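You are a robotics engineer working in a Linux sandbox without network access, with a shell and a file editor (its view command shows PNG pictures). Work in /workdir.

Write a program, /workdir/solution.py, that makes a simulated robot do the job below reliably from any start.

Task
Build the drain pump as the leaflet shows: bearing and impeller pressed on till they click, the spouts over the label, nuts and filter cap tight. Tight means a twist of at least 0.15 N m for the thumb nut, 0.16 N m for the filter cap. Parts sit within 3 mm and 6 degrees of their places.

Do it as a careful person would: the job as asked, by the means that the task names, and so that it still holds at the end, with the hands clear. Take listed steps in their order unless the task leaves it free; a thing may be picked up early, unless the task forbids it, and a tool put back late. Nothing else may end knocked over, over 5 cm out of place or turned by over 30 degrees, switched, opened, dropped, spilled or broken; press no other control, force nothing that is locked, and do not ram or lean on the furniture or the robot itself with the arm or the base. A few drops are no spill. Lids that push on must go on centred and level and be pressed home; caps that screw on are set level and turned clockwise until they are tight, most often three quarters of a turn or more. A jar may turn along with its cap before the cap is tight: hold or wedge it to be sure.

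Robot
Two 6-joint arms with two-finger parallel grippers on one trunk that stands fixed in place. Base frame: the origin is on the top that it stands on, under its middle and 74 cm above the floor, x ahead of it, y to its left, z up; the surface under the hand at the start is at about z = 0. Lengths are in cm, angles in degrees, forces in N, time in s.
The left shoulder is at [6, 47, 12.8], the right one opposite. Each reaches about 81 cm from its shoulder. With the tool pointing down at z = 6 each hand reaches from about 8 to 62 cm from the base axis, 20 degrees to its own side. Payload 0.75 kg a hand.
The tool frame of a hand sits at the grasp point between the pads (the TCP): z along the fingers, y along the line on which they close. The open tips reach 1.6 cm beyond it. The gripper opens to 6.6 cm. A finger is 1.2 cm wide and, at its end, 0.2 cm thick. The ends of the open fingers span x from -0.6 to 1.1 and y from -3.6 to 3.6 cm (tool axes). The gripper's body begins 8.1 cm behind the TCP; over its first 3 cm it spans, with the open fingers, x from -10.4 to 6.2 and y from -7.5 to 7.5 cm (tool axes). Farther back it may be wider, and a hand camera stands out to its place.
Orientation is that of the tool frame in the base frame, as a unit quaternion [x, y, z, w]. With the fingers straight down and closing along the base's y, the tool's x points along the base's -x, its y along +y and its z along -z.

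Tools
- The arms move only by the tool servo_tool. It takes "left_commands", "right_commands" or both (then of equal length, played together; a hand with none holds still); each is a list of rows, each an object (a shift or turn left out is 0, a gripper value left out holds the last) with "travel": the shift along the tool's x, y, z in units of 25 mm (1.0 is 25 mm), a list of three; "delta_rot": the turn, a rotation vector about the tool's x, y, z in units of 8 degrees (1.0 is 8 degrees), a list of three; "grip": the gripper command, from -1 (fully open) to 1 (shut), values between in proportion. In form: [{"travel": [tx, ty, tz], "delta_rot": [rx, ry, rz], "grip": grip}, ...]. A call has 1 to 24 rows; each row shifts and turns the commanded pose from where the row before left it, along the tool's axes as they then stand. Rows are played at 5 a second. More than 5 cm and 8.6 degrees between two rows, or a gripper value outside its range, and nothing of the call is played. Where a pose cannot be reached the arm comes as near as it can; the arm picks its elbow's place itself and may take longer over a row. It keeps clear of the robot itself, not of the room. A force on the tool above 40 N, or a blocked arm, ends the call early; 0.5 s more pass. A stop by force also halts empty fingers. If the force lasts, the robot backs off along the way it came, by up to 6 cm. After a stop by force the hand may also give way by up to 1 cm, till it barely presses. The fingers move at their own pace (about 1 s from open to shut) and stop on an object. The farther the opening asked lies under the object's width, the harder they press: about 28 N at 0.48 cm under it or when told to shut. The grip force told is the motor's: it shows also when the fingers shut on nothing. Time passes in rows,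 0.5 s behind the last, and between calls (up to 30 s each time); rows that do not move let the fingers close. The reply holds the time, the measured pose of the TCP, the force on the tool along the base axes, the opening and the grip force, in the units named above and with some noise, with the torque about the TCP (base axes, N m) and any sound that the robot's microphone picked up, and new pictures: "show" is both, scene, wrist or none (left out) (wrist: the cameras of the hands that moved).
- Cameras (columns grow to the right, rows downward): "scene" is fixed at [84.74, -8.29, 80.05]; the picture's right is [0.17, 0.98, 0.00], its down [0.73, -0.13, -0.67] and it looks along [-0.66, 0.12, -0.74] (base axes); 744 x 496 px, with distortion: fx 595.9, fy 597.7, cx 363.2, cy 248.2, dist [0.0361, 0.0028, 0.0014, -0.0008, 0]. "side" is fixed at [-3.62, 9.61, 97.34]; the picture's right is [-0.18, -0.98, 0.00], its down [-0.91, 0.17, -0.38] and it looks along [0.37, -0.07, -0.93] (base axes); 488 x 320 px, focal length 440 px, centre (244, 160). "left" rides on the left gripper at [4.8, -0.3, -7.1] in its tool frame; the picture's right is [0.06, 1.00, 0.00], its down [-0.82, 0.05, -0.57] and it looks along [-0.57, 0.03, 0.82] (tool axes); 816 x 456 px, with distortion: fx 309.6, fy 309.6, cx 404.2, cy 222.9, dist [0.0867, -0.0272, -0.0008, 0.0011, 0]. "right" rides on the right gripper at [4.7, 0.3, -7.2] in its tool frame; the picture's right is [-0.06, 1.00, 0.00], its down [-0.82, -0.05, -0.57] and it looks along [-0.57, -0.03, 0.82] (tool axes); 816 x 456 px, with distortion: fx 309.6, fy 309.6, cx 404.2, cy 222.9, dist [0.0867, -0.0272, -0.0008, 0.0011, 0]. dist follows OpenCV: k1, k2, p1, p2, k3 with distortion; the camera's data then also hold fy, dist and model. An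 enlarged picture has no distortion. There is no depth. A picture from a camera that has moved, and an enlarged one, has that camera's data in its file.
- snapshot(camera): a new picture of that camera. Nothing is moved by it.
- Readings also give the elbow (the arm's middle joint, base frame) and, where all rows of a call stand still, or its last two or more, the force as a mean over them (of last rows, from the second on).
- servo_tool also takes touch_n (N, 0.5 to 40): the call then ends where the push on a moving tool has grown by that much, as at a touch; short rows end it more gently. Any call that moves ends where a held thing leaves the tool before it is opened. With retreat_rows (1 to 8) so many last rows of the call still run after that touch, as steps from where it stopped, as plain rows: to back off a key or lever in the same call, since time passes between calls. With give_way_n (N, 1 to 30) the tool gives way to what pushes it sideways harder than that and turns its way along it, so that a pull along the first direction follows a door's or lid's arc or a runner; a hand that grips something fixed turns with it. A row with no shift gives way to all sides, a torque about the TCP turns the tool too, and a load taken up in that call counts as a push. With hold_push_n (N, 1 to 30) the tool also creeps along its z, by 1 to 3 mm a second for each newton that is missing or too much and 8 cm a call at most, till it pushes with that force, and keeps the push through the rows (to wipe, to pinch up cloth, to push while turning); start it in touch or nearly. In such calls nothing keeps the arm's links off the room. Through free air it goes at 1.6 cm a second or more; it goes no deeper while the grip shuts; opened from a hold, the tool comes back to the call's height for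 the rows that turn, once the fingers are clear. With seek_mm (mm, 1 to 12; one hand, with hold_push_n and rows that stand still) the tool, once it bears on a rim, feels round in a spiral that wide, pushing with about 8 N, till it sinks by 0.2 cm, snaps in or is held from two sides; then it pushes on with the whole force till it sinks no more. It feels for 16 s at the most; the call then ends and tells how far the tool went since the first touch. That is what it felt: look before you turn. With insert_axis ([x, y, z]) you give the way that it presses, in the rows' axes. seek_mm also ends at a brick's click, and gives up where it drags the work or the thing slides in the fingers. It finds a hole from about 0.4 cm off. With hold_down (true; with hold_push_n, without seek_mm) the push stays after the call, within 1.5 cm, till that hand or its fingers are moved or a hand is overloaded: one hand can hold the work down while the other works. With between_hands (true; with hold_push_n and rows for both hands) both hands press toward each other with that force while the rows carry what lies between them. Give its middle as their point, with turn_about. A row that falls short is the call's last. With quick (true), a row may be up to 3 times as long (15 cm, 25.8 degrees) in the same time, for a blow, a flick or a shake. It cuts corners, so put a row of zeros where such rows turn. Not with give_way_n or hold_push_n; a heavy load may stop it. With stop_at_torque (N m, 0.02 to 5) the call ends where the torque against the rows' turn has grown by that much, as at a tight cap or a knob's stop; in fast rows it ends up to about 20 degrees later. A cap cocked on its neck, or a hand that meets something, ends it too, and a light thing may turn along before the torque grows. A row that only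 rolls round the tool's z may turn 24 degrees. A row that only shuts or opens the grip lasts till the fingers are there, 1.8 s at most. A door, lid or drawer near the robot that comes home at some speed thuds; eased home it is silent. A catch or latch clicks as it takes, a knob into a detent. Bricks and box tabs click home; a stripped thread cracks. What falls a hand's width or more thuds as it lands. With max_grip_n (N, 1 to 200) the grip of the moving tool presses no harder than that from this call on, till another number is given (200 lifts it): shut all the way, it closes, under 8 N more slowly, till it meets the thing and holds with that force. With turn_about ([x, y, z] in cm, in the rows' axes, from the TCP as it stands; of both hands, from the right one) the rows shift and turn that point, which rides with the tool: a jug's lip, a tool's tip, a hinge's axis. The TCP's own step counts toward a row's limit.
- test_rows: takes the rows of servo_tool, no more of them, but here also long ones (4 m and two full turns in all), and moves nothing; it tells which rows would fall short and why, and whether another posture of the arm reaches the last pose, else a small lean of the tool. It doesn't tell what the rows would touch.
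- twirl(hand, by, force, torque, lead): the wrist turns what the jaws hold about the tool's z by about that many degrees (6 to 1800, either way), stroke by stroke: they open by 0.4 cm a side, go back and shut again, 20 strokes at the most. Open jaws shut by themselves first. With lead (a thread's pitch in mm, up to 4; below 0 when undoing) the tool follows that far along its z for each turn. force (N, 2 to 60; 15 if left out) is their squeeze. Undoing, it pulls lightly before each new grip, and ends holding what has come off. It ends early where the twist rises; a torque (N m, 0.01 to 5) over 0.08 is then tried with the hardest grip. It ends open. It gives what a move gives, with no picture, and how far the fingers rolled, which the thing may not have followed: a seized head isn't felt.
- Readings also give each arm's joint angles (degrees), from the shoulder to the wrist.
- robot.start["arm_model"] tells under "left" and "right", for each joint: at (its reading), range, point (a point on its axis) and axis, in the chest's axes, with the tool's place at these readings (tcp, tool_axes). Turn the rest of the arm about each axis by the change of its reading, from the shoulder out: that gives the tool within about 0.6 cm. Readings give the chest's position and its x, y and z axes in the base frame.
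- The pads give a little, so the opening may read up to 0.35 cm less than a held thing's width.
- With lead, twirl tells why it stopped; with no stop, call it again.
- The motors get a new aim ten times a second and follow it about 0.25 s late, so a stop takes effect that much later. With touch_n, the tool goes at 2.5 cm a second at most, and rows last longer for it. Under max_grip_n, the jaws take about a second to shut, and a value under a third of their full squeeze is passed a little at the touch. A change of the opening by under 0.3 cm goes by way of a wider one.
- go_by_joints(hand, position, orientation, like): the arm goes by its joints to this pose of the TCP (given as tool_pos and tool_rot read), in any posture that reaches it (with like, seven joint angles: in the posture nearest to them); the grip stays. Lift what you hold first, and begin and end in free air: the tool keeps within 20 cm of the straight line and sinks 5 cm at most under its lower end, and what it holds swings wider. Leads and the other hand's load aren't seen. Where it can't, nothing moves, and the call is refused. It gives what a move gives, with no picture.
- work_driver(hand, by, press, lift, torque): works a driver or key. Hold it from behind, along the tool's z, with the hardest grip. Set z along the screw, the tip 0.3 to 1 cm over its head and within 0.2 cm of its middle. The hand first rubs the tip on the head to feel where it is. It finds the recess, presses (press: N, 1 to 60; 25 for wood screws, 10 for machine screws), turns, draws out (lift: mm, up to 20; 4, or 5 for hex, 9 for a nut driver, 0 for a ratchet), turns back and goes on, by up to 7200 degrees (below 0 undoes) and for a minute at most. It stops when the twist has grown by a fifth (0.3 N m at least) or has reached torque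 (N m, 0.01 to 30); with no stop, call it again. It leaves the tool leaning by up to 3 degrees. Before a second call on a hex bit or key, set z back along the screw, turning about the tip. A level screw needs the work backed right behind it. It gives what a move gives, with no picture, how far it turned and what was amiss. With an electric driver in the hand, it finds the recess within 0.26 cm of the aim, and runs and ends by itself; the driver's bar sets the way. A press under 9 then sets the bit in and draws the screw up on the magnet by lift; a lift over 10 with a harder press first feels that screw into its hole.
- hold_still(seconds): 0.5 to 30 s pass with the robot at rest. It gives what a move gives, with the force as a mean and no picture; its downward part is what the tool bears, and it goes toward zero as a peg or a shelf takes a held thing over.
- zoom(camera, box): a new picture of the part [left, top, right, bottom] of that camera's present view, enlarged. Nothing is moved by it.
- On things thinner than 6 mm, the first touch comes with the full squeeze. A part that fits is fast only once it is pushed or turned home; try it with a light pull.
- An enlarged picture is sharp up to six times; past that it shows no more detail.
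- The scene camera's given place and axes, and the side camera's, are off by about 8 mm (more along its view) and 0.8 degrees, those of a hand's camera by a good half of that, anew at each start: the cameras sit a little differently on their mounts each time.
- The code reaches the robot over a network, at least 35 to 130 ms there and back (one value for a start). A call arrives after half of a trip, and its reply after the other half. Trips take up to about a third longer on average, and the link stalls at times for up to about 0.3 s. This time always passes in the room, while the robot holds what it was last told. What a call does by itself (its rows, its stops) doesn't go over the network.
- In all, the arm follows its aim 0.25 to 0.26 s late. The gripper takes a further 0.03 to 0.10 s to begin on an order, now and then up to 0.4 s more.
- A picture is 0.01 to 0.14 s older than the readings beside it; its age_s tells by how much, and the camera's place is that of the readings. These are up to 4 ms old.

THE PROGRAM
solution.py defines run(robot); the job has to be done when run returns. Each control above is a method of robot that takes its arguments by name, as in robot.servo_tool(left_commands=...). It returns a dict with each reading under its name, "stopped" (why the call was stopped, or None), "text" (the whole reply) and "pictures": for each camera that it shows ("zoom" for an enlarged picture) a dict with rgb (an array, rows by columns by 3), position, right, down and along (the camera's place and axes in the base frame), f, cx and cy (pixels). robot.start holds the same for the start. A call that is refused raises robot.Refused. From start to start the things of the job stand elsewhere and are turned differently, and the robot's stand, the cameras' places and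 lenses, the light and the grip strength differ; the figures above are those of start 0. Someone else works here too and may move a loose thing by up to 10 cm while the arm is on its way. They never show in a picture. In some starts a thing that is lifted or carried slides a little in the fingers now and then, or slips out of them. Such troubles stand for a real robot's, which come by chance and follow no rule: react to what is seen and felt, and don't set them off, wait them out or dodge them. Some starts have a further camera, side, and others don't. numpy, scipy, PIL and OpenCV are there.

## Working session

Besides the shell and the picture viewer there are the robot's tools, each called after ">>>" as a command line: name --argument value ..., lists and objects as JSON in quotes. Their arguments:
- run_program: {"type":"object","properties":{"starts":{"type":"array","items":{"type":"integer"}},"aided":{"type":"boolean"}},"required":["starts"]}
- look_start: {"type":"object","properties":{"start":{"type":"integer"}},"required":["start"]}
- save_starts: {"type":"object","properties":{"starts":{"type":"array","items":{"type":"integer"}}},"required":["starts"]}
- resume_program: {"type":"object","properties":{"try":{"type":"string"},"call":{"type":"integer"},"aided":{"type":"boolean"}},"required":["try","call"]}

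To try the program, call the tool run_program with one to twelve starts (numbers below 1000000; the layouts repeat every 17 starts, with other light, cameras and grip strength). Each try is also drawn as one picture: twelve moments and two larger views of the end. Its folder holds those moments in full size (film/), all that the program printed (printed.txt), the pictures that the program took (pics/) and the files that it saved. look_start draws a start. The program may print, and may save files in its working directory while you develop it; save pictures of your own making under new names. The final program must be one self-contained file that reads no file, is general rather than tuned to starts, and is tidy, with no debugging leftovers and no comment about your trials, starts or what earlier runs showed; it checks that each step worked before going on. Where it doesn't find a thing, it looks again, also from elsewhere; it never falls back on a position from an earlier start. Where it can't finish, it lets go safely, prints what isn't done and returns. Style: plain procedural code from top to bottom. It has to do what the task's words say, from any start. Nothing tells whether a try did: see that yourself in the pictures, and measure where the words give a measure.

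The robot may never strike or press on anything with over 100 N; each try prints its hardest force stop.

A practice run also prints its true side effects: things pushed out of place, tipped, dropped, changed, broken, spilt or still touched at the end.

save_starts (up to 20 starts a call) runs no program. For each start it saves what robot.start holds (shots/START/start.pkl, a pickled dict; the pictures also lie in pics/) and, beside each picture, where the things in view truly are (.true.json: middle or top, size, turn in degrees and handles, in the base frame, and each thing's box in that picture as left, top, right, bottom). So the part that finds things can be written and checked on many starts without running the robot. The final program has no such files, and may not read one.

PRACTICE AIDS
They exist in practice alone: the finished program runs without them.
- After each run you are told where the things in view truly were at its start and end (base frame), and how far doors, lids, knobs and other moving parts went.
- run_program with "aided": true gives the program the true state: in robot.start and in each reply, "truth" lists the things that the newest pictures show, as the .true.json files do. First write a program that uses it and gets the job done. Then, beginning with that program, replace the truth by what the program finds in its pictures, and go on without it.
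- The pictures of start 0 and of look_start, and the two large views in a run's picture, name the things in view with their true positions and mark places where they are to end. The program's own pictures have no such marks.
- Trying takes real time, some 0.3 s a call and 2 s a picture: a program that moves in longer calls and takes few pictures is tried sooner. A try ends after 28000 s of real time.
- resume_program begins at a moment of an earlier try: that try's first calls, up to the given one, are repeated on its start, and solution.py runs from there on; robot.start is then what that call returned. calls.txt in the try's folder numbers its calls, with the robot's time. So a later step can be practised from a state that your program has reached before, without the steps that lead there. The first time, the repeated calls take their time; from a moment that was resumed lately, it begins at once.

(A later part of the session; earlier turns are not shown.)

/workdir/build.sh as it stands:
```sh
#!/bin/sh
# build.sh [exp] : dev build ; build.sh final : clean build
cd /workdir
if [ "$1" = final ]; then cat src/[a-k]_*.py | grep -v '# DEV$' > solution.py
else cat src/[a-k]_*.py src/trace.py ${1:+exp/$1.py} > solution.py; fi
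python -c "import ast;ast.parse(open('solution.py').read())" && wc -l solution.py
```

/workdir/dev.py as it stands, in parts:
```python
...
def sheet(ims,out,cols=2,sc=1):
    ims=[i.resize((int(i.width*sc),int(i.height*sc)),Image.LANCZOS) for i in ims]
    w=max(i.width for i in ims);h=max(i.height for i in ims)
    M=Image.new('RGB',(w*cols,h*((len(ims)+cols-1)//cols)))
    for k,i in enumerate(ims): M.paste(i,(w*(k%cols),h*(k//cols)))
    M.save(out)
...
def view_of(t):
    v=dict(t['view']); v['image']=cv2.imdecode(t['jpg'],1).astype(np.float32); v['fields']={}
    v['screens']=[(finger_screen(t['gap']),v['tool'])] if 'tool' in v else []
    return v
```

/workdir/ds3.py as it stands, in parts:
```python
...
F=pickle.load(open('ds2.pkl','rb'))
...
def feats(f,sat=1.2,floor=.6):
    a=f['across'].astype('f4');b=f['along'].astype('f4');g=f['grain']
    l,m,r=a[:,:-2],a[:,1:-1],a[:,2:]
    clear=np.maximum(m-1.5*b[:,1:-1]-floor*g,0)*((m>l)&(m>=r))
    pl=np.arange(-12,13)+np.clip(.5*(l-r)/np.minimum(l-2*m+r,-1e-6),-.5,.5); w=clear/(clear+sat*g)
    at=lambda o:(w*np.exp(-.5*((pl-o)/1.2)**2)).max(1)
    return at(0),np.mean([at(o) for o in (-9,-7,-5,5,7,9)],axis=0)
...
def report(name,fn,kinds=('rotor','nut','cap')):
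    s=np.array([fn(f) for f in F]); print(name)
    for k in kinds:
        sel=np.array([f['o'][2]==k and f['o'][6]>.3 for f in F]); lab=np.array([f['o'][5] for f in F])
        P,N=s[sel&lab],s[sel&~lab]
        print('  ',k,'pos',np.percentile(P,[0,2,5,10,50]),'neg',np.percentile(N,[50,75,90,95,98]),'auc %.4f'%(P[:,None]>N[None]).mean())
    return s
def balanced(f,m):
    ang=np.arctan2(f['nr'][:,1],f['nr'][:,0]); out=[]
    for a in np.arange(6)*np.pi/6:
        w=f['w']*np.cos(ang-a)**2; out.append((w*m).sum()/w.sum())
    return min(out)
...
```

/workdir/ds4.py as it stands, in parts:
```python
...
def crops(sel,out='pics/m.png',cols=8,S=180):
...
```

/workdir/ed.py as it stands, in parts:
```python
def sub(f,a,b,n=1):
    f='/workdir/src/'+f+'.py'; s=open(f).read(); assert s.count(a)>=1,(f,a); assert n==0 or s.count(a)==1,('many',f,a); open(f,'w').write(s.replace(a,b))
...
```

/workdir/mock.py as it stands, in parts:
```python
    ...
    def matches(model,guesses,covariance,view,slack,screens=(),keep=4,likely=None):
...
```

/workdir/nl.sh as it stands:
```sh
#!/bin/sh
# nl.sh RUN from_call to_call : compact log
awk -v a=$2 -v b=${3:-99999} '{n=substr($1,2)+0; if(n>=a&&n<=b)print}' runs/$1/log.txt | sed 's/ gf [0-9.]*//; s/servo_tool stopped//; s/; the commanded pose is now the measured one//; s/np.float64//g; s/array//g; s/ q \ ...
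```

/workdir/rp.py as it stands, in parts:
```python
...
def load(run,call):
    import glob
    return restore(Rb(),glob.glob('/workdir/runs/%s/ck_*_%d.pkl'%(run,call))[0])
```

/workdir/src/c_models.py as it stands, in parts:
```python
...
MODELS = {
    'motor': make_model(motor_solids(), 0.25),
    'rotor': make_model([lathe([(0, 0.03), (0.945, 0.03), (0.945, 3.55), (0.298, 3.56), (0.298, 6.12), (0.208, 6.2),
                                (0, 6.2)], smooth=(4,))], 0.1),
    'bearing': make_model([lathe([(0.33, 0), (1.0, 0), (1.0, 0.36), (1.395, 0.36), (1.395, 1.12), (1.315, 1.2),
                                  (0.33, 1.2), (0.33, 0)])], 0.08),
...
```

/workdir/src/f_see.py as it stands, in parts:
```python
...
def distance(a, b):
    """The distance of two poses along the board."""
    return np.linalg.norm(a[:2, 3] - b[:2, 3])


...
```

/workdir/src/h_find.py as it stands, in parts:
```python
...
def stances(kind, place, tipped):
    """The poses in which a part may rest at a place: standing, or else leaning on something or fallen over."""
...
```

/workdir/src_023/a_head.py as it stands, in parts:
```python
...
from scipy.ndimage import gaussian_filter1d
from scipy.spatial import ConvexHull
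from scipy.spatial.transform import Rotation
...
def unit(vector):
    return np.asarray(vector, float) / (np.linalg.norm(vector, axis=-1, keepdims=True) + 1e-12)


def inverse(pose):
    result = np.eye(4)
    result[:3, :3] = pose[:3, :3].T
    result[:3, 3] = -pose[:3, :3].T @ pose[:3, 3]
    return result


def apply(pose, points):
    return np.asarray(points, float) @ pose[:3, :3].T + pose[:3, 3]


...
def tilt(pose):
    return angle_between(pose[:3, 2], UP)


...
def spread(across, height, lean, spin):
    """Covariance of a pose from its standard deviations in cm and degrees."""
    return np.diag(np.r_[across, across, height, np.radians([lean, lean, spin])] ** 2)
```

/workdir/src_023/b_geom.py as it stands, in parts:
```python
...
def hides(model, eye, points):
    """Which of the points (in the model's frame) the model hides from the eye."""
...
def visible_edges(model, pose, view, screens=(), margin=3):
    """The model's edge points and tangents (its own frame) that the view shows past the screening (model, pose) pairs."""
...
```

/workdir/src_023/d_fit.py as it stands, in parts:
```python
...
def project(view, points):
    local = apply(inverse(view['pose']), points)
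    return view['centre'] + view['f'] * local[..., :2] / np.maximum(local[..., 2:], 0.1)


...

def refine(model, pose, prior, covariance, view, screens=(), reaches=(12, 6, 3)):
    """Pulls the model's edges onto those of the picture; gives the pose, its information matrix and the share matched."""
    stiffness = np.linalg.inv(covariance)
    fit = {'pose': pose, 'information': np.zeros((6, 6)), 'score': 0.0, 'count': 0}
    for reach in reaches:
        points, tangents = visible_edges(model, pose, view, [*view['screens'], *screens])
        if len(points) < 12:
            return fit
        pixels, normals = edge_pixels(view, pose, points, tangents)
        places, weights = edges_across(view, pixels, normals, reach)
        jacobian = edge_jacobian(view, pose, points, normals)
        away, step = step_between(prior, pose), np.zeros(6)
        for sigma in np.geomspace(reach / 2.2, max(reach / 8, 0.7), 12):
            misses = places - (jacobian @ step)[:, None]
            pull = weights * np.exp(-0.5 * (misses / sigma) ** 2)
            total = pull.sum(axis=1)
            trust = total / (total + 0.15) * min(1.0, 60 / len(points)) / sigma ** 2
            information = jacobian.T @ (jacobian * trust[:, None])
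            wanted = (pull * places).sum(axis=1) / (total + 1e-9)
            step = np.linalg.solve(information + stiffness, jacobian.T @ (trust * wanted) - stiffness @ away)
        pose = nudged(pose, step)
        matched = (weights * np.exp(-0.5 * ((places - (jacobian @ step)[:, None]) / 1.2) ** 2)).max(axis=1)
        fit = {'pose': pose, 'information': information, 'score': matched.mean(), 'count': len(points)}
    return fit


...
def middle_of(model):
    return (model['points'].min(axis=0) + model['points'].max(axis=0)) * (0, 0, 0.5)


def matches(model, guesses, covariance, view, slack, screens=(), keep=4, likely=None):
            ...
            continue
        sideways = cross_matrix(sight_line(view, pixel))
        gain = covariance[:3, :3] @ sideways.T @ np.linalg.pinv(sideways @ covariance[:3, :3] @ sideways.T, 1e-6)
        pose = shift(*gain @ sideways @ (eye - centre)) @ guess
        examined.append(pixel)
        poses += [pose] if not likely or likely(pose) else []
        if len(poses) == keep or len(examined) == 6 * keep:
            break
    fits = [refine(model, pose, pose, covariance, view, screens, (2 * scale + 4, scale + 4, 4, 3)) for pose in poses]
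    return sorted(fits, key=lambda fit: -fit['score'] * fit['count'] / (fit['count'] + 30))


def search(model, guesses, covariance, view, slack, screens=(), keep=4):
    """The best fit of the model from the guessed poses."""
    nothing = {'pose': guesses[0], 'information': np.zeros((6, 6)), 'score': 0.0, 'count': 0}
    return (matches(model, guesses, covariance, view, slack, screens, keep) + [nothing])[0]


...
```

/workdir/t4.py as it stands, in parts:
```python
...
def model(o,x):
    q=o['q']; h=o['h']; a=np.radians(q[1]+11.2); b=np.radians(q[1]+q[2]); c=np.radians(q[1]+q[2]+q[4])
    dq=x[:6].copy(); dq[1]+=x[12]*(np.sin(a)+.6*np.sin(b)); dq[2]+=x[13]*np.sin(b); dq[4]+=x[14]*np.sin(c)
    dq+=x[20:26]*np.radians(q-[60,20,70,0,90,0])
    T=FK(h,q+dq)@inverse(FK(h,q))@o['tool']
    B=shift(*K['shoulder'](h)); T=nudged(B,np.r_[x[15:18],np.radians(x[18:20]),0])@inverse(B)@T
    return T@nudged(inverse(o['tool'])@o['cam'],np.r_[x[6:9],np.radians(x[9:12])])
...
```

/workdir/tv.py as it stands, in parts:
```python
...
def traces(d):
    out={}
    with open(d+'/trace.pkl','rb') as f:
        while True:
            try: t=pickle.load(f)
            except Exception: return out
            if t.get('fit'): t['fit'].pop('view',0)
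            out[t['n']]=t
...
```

View /workdir/pics/m.png

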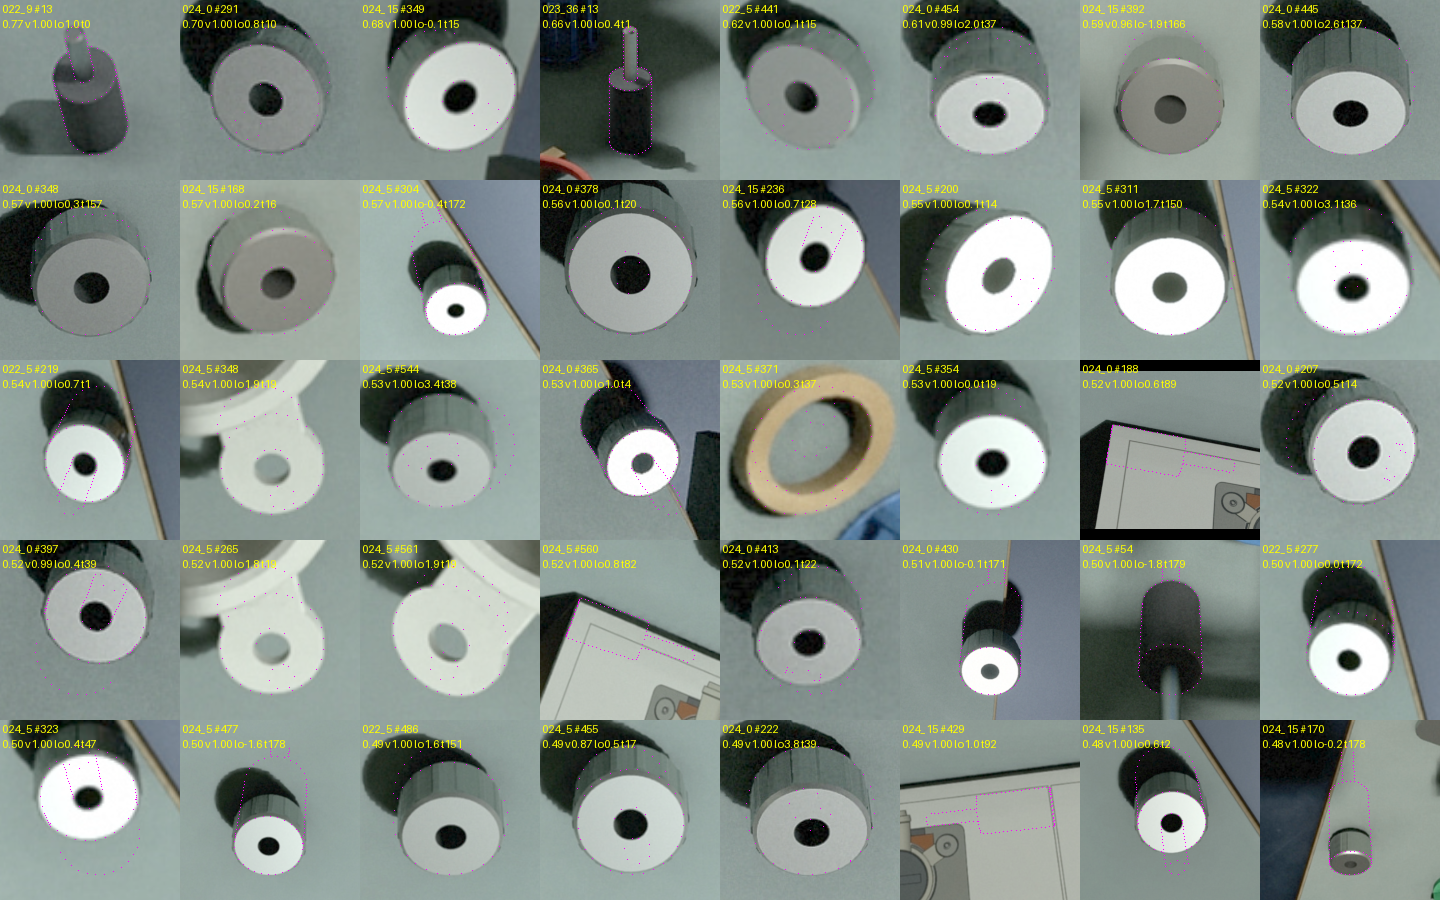

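```bash
cd /workdir && cat > ds5.py <<'E'
import sys,re
from ds4 import *
import ds3
cur=None
for f in F:
    run,n,k=f['o'][:3]
    if run!=cur:
        T=traces('runs/'+run); cur=run
        good=[(g['o'][2],g['o'][8],g['o'][9]) for g in F if g['o'][0]==run and g['o'][5] and not g['o'][3] and g['o'][6]>.6 and g['o'][2]!='motor']
        good+=[('collar',t['fit']['pose'],1e9) for t in T.values() if t['name']=='collar' and t['fit'] and t['fit']['score']>.7][:1]
    p=f['o'][8]; m=MODELS[k]; mid=apply(p,middle_of(m)); eye=T[n]['view']['pose'][:3,3]; f['mid']=mid
    known=[]
    for kk,q,c in sorted(good,key=lambda g:abs(g[2]-f['o'][9])):
        if (kk!=k) and any(g[2]>=f['o'][9] or run in('024_start0','024_start5','022_start5') for g in good if g[0]==kk and distance(g[1],q)<1) and all(distance(q,x[1])>1 for x in known): known.append((kk,q))
    far=eye+200*unit((apply(p,m['points'][::5])+mid)/2-eye)
    f['taken']=max([0]+[hides(MODELS[kk],apply(inverse(q),eye),apply(inverse(q),far)).mean() for kk,q in known])
pickle.dump([(f['taken'],f['mid']) for f in F],open('ds5.pkl','wb'))
E
python ds5.py; cat > ds6.py <<'E'
from ds4 import *
import ds3
for f,(t,m) in zip(F,pickle.load(open('ds5.pkl','rb'))): f['taken']=t; f['mid']=m
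ok=lambda f:f['taken']<.4 and f['mid'][0]<(49 if abs(f['mid'][1])<27 else 58) and f['low']>-.6 and f['vis']>.6
for f in F:
    if f['o'][5] and f['o'][6]>.45 and not ok(f) and f['vis']>.6: print('lost',f['o'][:5],f['taken'],f['low'])
F[:]=[f for f in F if ok(f)]
K=('rotor','nut','cap','filter','motor')
ds3.report('old',lambda f:f['o'][6],K)
for sat in (1.2,.5):
    ds3.report('len %s'%sat,lambda f:np.average(feats(f,sat)[0],weights=f['w']),K)
    s=ds3.report('bal',lambda f:balanced(f,feats(f,sat)[0]),K)
sel=[]
for k in ('rotor','nut','cap'):
    sel+=sorted([(np.average(feats(f,.5)[0],weights=f['w']),f) for f in F if f['o'][2]==k and not f['o'][5] and f['o'][4]],key=lambda e:-e[0])[:16]
crops([(f,'%.2f b%.2f lo%.1f t%d'%(s,balanced(f,feats(f,.5)[0]),f['low'],tilt(f['o'][8]))) for s,f in sel])
E
python ds6.py
```

```text
lost ('022_start6', 92, 'impeller', False, True) 1.0 0.8712487031664979
lost ('022_start6', 95, 'impeller', False, True) 0.9932885906040269 0.9002153013065972
lost ('022_start6', 169, 'nut', False, True) 1.0 0.8447500711157743
lost ('022_start6', 170, 'nut', False, True) 1.0 0.9729231656669214
lost ('022_start9', 14, 'nut', True, False) 0.625 0.6725463028714405
lost ('023_start48', 52, 'rotor', True, False) 1.0 0.4190579903120184
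lost ('023_start48', 57, 'rotor', False, True) 0.4666666666666667 0.9403720716032327
lost ('024_start13', 58, 'nut', False, True) 0.5208333333333334 0.9011656608615375
lost ('024_start14', 12, 'rotor', True, False) 0.9 0.3109873845855446
lost ('024_start15', 482, 'rotor', False, True) 0.6 0.7966341305692506
lost ('024_start15', 484, 'rotor', False, True) 0.6 0.6778139843221727
lost ('024_start2', 64, 'motor', False, True) 0.9216417910447762 0.915054817631428
lost ('024_start2', 76, 'motor', False, True) 0.9253731343283582 0.9157374404968537
lost ('024_start3', 124, 'ring', False, True) 0.4189189189189189 5.552157378942501
lost ('024_start3', 126, 'ring', False, True) 0.9594594594594594 5.5353393049550395
lost ('024_start7', 10, 'bearing', True, False) 0.5046728971962616 0.961065713933081
lost ('024_start7', 23, 'nut', False, True) 0.8645833333333334 1.0802069087068418
lost ('024_start7', 59, 'rotor', False, True) 1.0 2.205313503044234
lost ('024_start7', 64, 'motor', False, True) 0.6343283582089553 0.8968239692669572
lost ('024_start7', 68, 'motor', False, True) 0.9029850746268657 0.9099126803576237
lost ('024_start7', 72, 'motor', False, True) 0.9328358208955224 0.9013911241251927
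lost ('024_start7', 124, 'motor', False, True) 0.746268656716418 0.8994459656565225
lost ('024_start7', 128, 'motor', False, True) 0.917910447761194 0.9084266448033823
lost ('024_start7', 140, 'motor', False, True) 0.40298507462686567 0.8751644499894247
old
   rotor pos [0.31 0.41 0.48 0.57 0.77] neg [0.48 0.5  0.53 0.56 0.6 ] auc 0.9429
   nut pos [0.52 0.64 0.67 0.7  0.8 ] neg [0.56 0.59 0.63 0.67 0.72] auc 0.9875
   cap pos [0.48 0.5  0.55 0.6  0.69] neg [0.58 0.62 0.66 0.73 0.79] auc 0.8555
   filter pos [0.51 0.57 0.58 0.62 0.7 ] neg [0.57 0.62 0.72 0.74 0.74] auc 0.8464
   motor pos [0.44 0.48 0.51 0.59 0.7 ] neg [0.67 0.72 0.73 0.74 0.74] auc 0.6828
len 1.2
   rotor pos [0.29 0.41 0.49 0.57 0.77] neg [0.45 0.49 0.52 0.54 0.57] auc 0.9592
   nut pos [0.54 0.65 0.68 0.72 0.81] neg [0.43 0.49 0.56 0.6  0.71] auc 0.9930
   cap pos [0.48 0.5  0.56 0.6  0.7 ] neg [0.46 0.59 0.67 0.72 0.79] auc 0.8936
   filter pos [0.5  0.57 0.59 0.61 0.71] neg [0.6  0.66 0.74 0.75 0.76] auc 0.8229
   motor pos [0.38 0.43 0.45 0.5  0.67] neg [0.66 0.71 0.73 0.73 0.74] auc 0.6092
bal
   rotor pos [0.27 0.29 0.39 0.44 0.71] neg [0.21 0.38 0.44 0.47 0.51] auc 0.9665
   nut pos [0.46 0.6  0.63 0.67 0.77] neg [0.15 0.25 0.44 0.53 0.64] auc 0.9928
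   cap pos [0.4  0.41 0.48 0.53 0.66] neg [0.19 0.52 0.64 0.68 0.73] auc 0.8950
   filter pos [0.43 0.49 0.52 0.56 0.69] neg [0.52 0.62 0.71 0.73 0.75] auc 0.8257
   motor pos [0.32 0.37 0.42 0.44 0.62] neg [0.58 0.62 0.69 0.7  0.7 ] auc 0.6583
len 0.5
   rotor pos [0.37 0.47 0.56 0.62 0.8 ] neg [0.47 0.52 0.55 0.57 0.59] auc 0.9696
   nut pos [0.57 0.71 0.73 0.76 0.84] neg [0.47 0.52 0.59 0.63 0.75] auc 0.9939
   cap pos [0.53 0.56 0.6  0.64 0.73] neg [0.49 0.63 0.71 0.74 0.82] auc 0.8953
   filter pos [0.52 0.59 0.63 0.66 0.75] neg [0.63 0.69 0.76 0.77 0.79] auc 0.8373
   motor pos [0.41 0.45 0.48 0.55 0.71] neg [0.7  0.73 0.76 0.76 0.76] auc 0.6183
bal
   rotor pos [0.29 0.36 0.44 0.49 0.73] neg [0.24 0.4  0.46 0.51 0.54] auc 0.9721
   nut pos [0.49 0.66 0.69 0.71 0.8 ] neg [0.2  0.29 0.46 0.55 0.68] auc 0.9934
   cap pos [0.44 0.48 0.55 0.59 0.7 ] neg [0.23 0.57 0.7  0.71 0.76] auc 0.8950
   filter pos [0.46 0.52 0.56 0.59 0.72] neg [0.54 0.65 0.74 0.75 0.78] auc 0.8323
   motor pos [0.34 0.42 0.46 0.48 0.66] neg [0.64 0.64 0.72 0.72 0.73] auc 0.6723
```

View /workdir/pics/m.png

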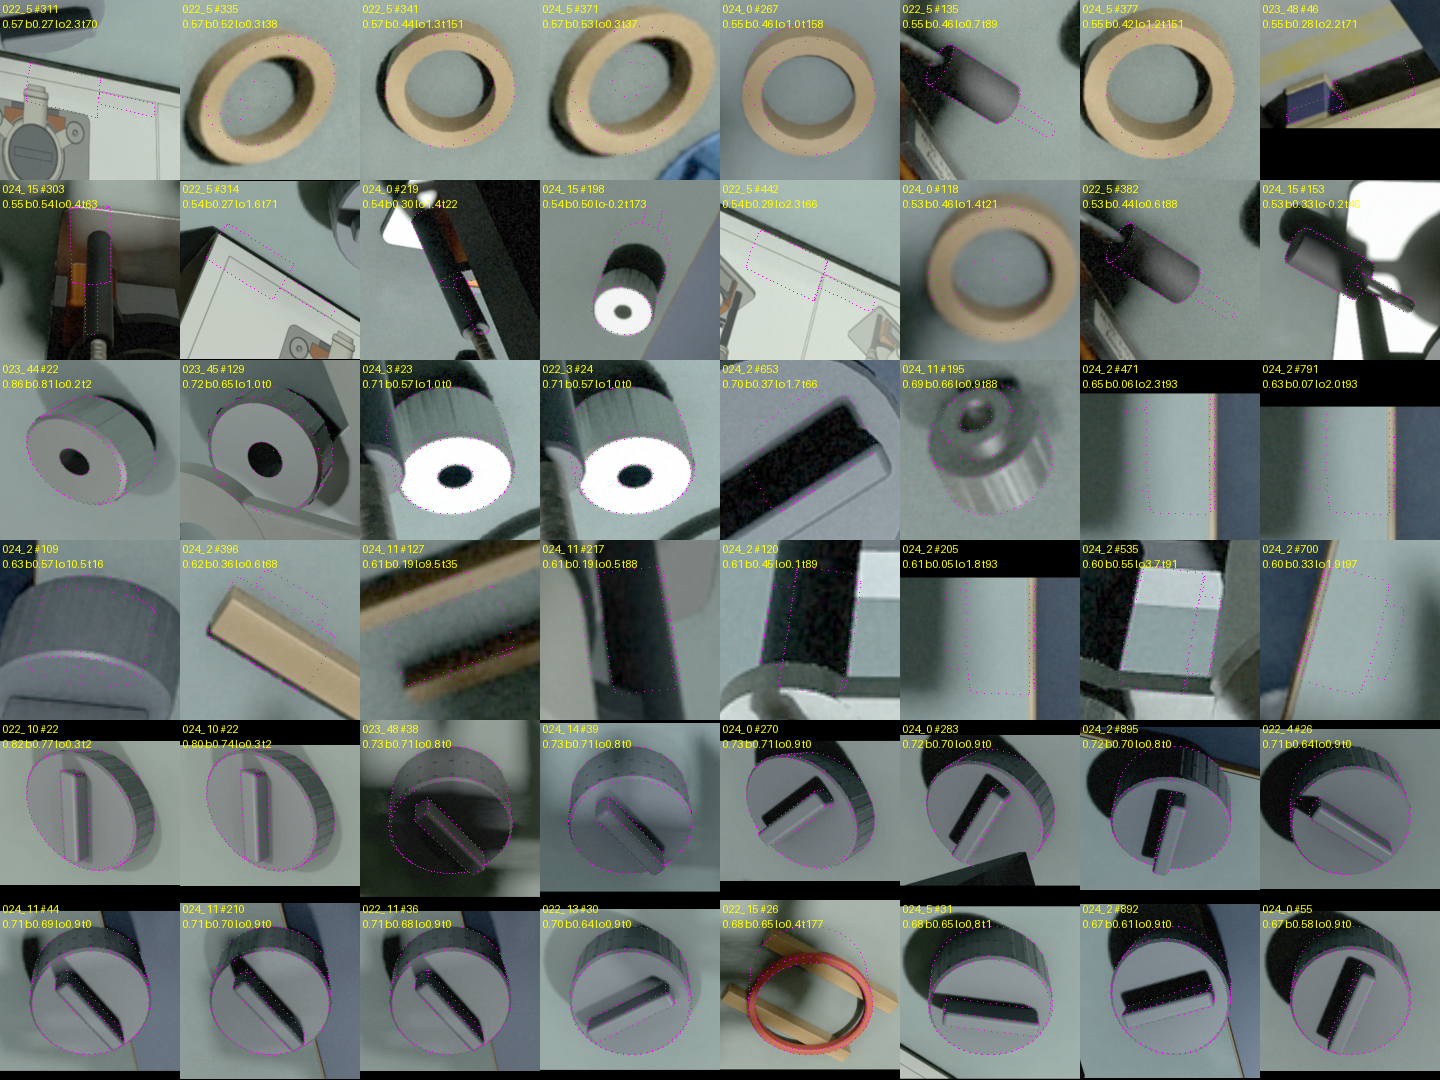

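```bash
cd /workdir && cp -r src src_024 && W=150 ./nl.sh 024_start11 376 381; W=150 ./nl.sh 024_start5 52 58 | grep -i "rotor\|rival"; awk '/CHECKPOINT housing/{f=1} f' runs/024_start16/log.txt | sed 's/ gf .*//; s/  */ /g' | cut -c1-130 | head -24;  C=3 S=.6 python tv.py 024_start11 195 198 199 024_start5 39 40 54
```

```text
[377 483s] #192 cell 33 -25 0
[377 483s] #193 cell 43 -25 0
[377 483s] #194 cell 33 -35 0
[377 483s] #195 lead nut s=0.65 n=310 [ 41.01 -18.65 1.95] tilt 88.0
[377 483s] #196 lead nut s=0.56 n=190 [ 50.22 -15.92 0.07] tilt 39.1
[378 488s] VISIT right [ 41.5 -17.94 1.98] [ 32.35 -25.62 17.68]
[379 488s] #197 nut s=0.77 n=288 [40.16 -8.17 1.05] tilt 0.2 d [-0.07 -0.09 0.13 -0.24 -0.09 -0.01]
[380 488s] #198 rough nut s=0.54 n=317 [ 40.89 -18.72 2.12] tilt 89.5 d [-0.12 -0.07 0.17 -1.21 0.88 -0.56]
[381 488s] rivals 0.52 0.41
[381 488s] #199 nut s=0.52 n=317 [ 40.89 -18.73 2.14] tilt 89.5 d [-0.12 -0.08 0.19 -1.23 0.82 -0.31]
[381 488s] LOSE nut [ 41.01 -18.65 1.95]
[52 53s] rivals 0.85 0.85
[53 53s] #039 rough rotor s=0.59 n=226 [27.17 5.68 0.67] tilt 0.6 d [-0.14 0.56 0.03 1.01 -0.56 -0.01]
[54 53s] rivals 0.53 0.21
[54 53s] #040 rotor s=0.53 n=226 [27.15 5.78 0.8 ] tilt 0.2 d [-0.16 0.66 0.16 0.49 -0.56 -0.08]
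[54 53s] LOSE rotor [27.31 5.12 0.64]
[193 247s] CHECKPOINT housing real 441 cpu 37
[193 247s] FIT housing right lean 0.00
[196 254s] #093 housing s=0.81 n=429 [ 43.66 -28.77 0.82] tilt 0.4 d [-0. -0.02 -0.07 -0.32 0.14 0.03]
[199 258s] down [ 43.67 -28.74 6.88] right [ 43.53 -28.72 6.77] axis [0.16 0.2 ] gap 6.59
[199 258s] TRUTH pump housing [43.2, -29.0, 4.7] 174.00 0 [0.9, 8.5]
[200 260s] shut right [ 43.59 -28.69 6.86] axis [0.32 0.22] gap 4.90
[203 270s] DROP housing right [25.74 -6.24 11.47] axis [-0.86 1. ] gap 4.86
[206 274s] LOSE housing [25.61 -5.83 20.95]
[208 280s] VISIT right [25.61 -5.83 1.9 ] [ 20.18 -10.21 17.67]
[211 280s] #094 cell 25 -5 0
[211 280s] #095 cell 33 -5 0
[211 280s] #096 cell 33 -25 0
[212 288s] VISIT right [23. -5. 1.9] [ 26.44 -11.15 17.32]
[215 288s] #097 cell 23 -5 0
[215 288s] #098 cell 23 0 5
[215 288s] #099 cell 13 5 0
[226 307s] VISIT right [ 23. -15. 1.9] [ 19.68 -21.14 17.9 ]
[228 307s] #100 cell 23 -15 0
[228 307s] #101 cell 13 -15 0
[230 316s] VISIT left [23. 5. 1.9] [20.69 17.09 17.1 ]
[233 316s] #102 cell 23 5 0
[233 316s] #103 cell 23 15 0
[233 316s] #104 cell 33 15 0
[235 328s] VISIT right [ 33. -15. 1.9] [ 27. -25.66 17.4 ]
```

View /workdir/pics/m.png

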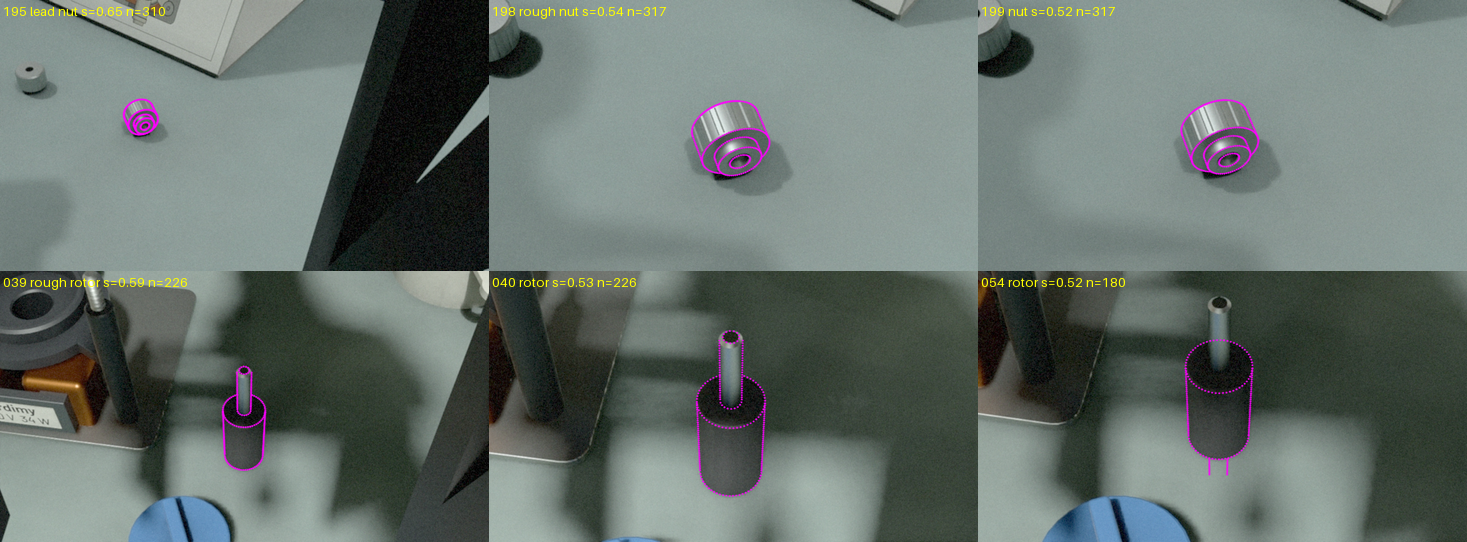

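```bash
cd /workdir && C=3 S=.6 python tv.py 024_start16 94 95 97
```

```text
(no output)
```

View /workdir/pics/m.png

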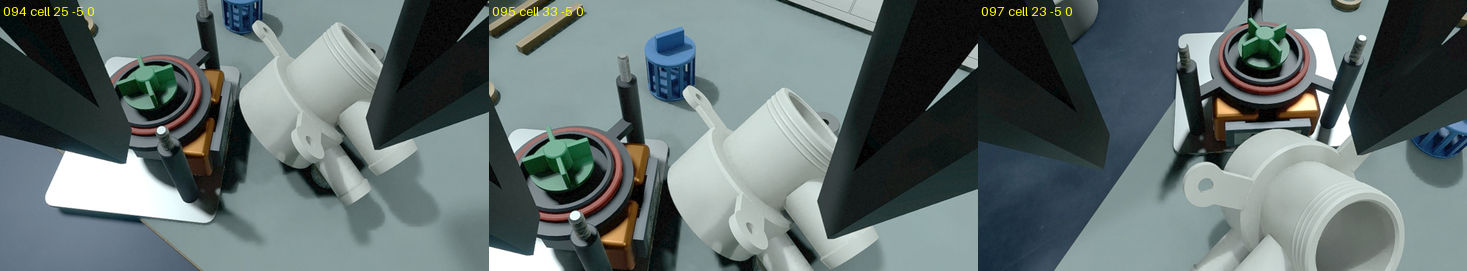

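```bash
cd /workdir && cat > ds7.py <<'E'
from ds4 import *
import ds3
from scipy.spatial import KDTree
for f,(t,m) in zip(F,pickle.load(open('ds5.pkl','rb'))): f['taken']=t; f['mid']=m
ok=lambda f:f['mid'][0]<(49 if abs(f['mid'][1])<27 else 58) and f['low']>-.6
F[:]=[f for f in F if ok(f)]
def feats2(f,p):
    a=f['across'].astype('f4');b=f['along'].astype('f4');g=f['grain']
    l,m,r=a[:,:-2],a[:,1:-1],a[:,2:]
    clear=np.maximum(m-1.5*b[:,1:-1]-.6*g,0)*((m>l)&(m>=r))
    pl=np.arange(-12,13)+np.clip(.5*(l-r)/np.minimum(l-2*m+r,-1e-6),-.5,.5); w=clear/(clear+1.2*g)
    w=w**p if p else 2.4*w/(1+1.4*w)
    return (w*np.exp(-.5*((pl)/1.2)**2)).max(1)
for f in F:
    f['sh']=np.minimum(3/KDTree(f['px']).query_ball_point(f['px'],1.5*f['cell'],return_length=True),1); f['ne']=f['sh'].sum()*min(1,f['o'][7]/len(f['px']))
def proof(f,p,N):
    m=feats2(f,p); W=f['nr'].T*f['sh']; weak=np.linalg.eigvals(np.linalg.solve(W@f['nr']+np.eye(2),W*m@f['nr'])).real.min()
    return (np.average(m,weights=f['sh'])+weak)/2*min(f['ne']/N,1)
K=('rotor','nut','cap','filter','motor','ring','bearing','impeller','housing')
ds3.report('ne',lambda f:f['ne'],K[:-1])
ds3.report('p',lambda f:proof(f,.6,150),K[:2])
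ds3.report('sat',lambda f:proof(f,0,150),K)
sel=[]
for k in ('rotor','nut'):
    sel+=sorted([(proof(f,0,150),f) for f in F if f['o'][2]==k and not f['o'][5] and f['o'][4]],key=lambda e:-e[0])[:16]
    sel+=sorted([(proof(f,0,150),f) for f in F if f['o'][2]==k and f['o'][5] and f['o'][6]>.3 and f['ne']>140],key=lambda e:e[0])[:8]
crops([(f,'%.2f n%d lo%.1f t%d %s'%(s,f['ne'],f['low'],tilt(f['o'][8]),'L'*f['o'][3])) for s,f in sel])
E
python ds7.py
```

```text
ne
   rotor pos [ 56.06  91.51 113.2  116.45 164.15] neg [105.83 141.21 164.45 177.59 195.26] auc 0.8335
   nut pos [ 10.89  47.33 100.09 166.3  218.71] neg [135.91 145.38 215.37 221.27 228.73] auc 0.8643
   cap pos [163.67 217.41 231.72 238.23 281.58] neg [162.11 282.67 292.76 296.75 321.45] auc 0.7590
   filter pos [ 98.7  122.39 131.18 157.44 268.62] neg [235.42 266.94 291.81 342.85 371.64] auc 0.6033
   motor pos [ 44.98  78.78  92.02 125.48 283.45] neg [500.74 531.8  570.2  582.16 583.81] auc 0.2231
   ring pos [ 91.03 123.49 151.37 156.12 184.  ] neg [177.5  181.   194.35 199.82 201.21] auc 0.6443
   bearing pos [156.   164.46 183.55 198.74 208.41] neg [208.11 218.8  260.88 285.39 286.33] auc 0.5387
   impeller pos [139.91 217.88 218.85 244.13 264.48] neg [258.36 273.71 340.82 343.51 345.12] auc 0.6008
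p
   rotor pos [0.2  0.38 0.45 0.52 0.68] neg [0.31 0.38 0.45 0.48 0.5 ] auc 0.9779
   nut pos [0.04 0.22 0.51 0.68 0.8 ] neg [0.26 0.34 0.49 0.55 0.68] auc 0.9686
sat
   rotor pos [0.21 0.4  0.46 0.53 0.69] neg [0.31 0.38 0.45 0.48 0.5 ] auc 0.9785
   nut pos [0.04 0.22 0.51 0.69 0.81] neg [0.26 0.34 0.49 0.56 0.69] auc 0.9686
   cap pos [0.48 0.51 0.55 0.6  0.69] neg [0.29 0.53 0.67 0.73 0.79] auc 0.9043
   filter pos [0.29 0.49 0.55 0.61 0.73] neg [0.6  0.66 0.74 0.76 0.77] auc 0.8089
   motor pos [0.05 0.13 0.15 0.19 0.53] neg [0.52 0.68 0.73 0.75 0.75] auc 0.4732
   ring pos [0.23 0.36 0.67 0.77 0.85] neg [0.84 0.86 0.88 0.89 0.9 ] auc 0.5496
   bearing pos [0.59 0.65 0.72 0.75 0.86] neg [0.7  0.74 0.77 0.79 0.83] auc 0.9147
   impeller pos [0.45 0.62 0.65 0.7  0.8 ] neg [0.76 0.87 0.89 0.89 0.9 ] auc 0.5594
   housing pos [0.58 0.74 0.76 0.77 0.83] neg [0.85 0.85 0.88 0.89 0.9 ] auc 0.4117
```

View /workdir/pics/m.png

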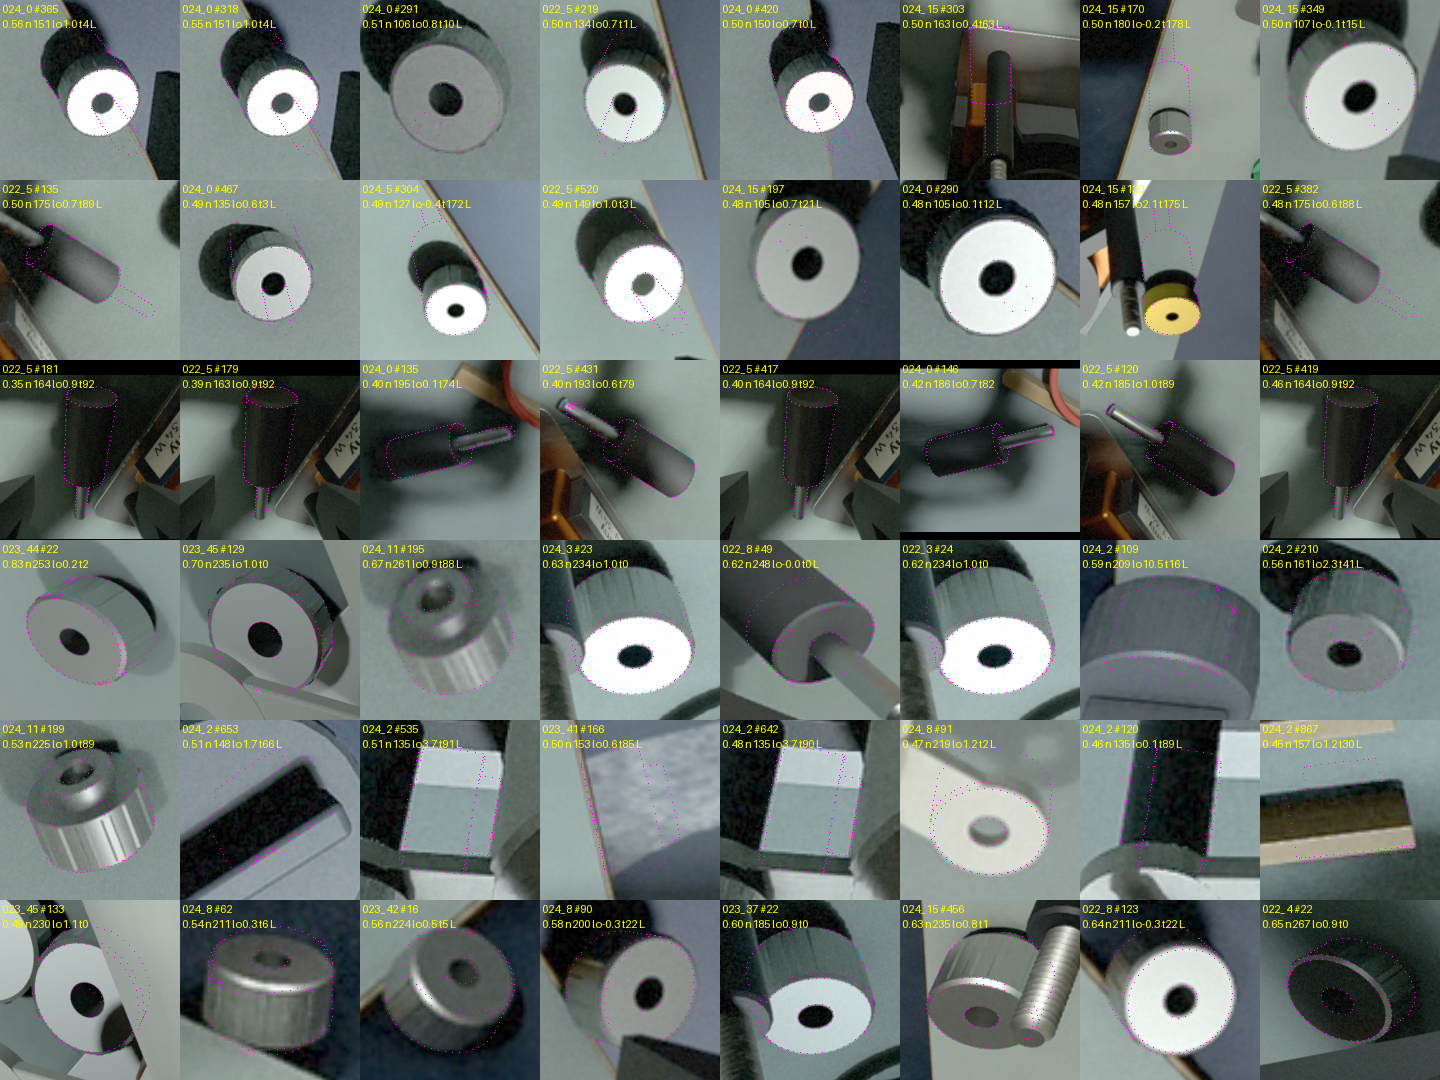

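```bash
cd /workdir && cat ed.py; PYTHONPATH=. python - <<'E'
from ed import *
sub('a_head','from scipy.spatial import ConvexHull','from scipy.spatial import ConvexHull, KDTree')
sub('d_fit','''def refine(model, pose, prior, covariance, view, screens=(), reaches=(12, 6, 3)):
    """Pulls the model's edges onto those of the picture; gives the pose, its information matrix and the share matched."""
    stiffness = np.linalg.inv(covariance)
    fit = {'pose': pose, 'information': np.zeros((6, 6)), 'score': 0.0, 'count': 0}
''','''def proof_of(pixels, normals, matched, apart):
    """How surely matched edge points show a thing: crowded ones count as one, and edges of all directions must match."""
    shares = np.minimum(3 / KDTree(pixels).query_ball_point(pixels, 1.5 * apart, return_length=True), 1)
    weighted = normals.T * shares
    weakest = np.linalg.eigvals(np.linalg.solve(weighted @ normals + np.eye(2), weighted * matched @ normals)).real.min()
    return (np.average(matched, weights=shares) + weakest) / 2 * min(shares.sum() / 150, 1)


def no_fit(pose):
    return {'pose': pose, 'information': np.zeros((6, 6)), 'score': 0.0, 'proof': 0.0, 'count': 0}


def refine(model, prior, covariance, view, screens, reaches):
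    """Pulls the model's edges onto those of the picture; gives the pose, its information matrix and how well it matches."""
    stiffness, pose, fit = np.linalg.inv(covariance), prior, no_fit(prior)
''')
sub('d_fit','''        matched = (weights * np.exp(-0.5 * ((places - (jacobian @ step)[:, None]) / 1.2) ** 2)).max(axis=1)
        fit = {'pose': pose, 'information': information, 'score': matched.mean(), 'count': len(points)}
''','''        nearness = np.exp(-0.5 * ((places - (jacobian @ step)[:, None]) / 1.2) ** 2)
        apart = model['spacing'] * view['f'] / np.linalg.norm(pose[:3, 3] - view['pose'][:3, 3])
        fit = {'pose': pose, 'information': information, 'score': (weights * nearness).max(axis=1).mean(),
               'proof': proof_of(pixels, normals, (weights ** 0.6 * nearness).max(axis=1), apart), 'count': len(points)}
''')
sub('d_fit','refine(model, pose, pose, covariance,','refine(model, pose, covariance,')
sub('d_fit','''    nothing = {'pose': guesses[0], 'information': np.zeros((6, 6)), 'score': 0.0, 'count': 0}
    return (matches(model, guesses, covariance, view, slack, screens, keep) + [nothing])[0]
''','''    return (matches(model, guesses, covariance, view, slack, screens) + [no_fit(guesses[0])])[0]
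''')
sub('d_fit','def search(model, guesses, covariance, view, slack, screens=(), keep=4):','def search(model, guesses, covariance, view, slack, screens=()):')
E
grep -n "search(\|refine(" src/*.py | grep -v "^src/d_fit"
cat > nutv.py <<'E'
from rc import *
T=traces('runs/024_start11'); ims=[]
for T,n in ((T,199),(T,198),(traces('runs/024_start2'),346)):
    v=view_of(T[n]); p=T[n]['fit']['pose']
    if n==346: p=search(MODELS['nut'],stances('nut',np.array([15.7,15.7,.9]),True),spread(5,.5,10,10),v,2.5)['pose']
    im=(255*(v['image']/255)**.6).astype('uint8'); P=project(v,apply(p,visible_edges(MODELS['nut'],p,v)[0])); c=(P.min(0)+P.max(0))/2; S=480; s=S/2/(np.ptp(P,axis=0).max()*.6)
    M=np.array([[s,0,S/2-s*c[0]],[0,s,S/2-s*c[1]]]); im=cv2.warpAffine(im,M,(S,S),flags=cv2.INTER_CUBIC)
    for x,y in P@M[:,:2].T+M[:,2]: cv2.circle(im,(int(x),int(y)),1,(255,0,255),-1)
    ims.append(Image.fromarray(im))
sheet(ims,'pics/m.png',3)
E
./build.sh; python nutv.py
```

```text
def sub(f,a,b,n=1):
    f='/workdir/src/'+f+'.py'; s=open(f).read(); assert s.count(a)>=1,(f,a); assert n==0 or s.count(a)==1,('many',f,a); open(f,'w').write(s.replace(a,b))
def between(f,a,b,new):
    f='/workdir/src/'+f+'.py'; s=open(f).read(); i=s.index(a); j=s.index(b,i+1) if b else len(s); open(f,'w').write(s[:i]+new+s[j:])
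src/f_see.py:164:        fit = search(model, [view['tool'] @ shift(z=z) for z in (0, -0.6, 0.6)], spread(0.6, 0.6, 0.6, 0.6), view, 1.6)
src/f_see.py:218:        fits = [search(model, leaning(model, pose, 4)[:7 if unsure else 1], covariance, view, 0.8, screens) for pose in rivals]
src/f_see.py:247:        fit = search(model, guesses, spread(0.3, 0.3, 4, 4), view, slack)
src/f_see.py:265:        fit = search(model, guesses, covariance, view, slack, screens)
1941 solution.py
```

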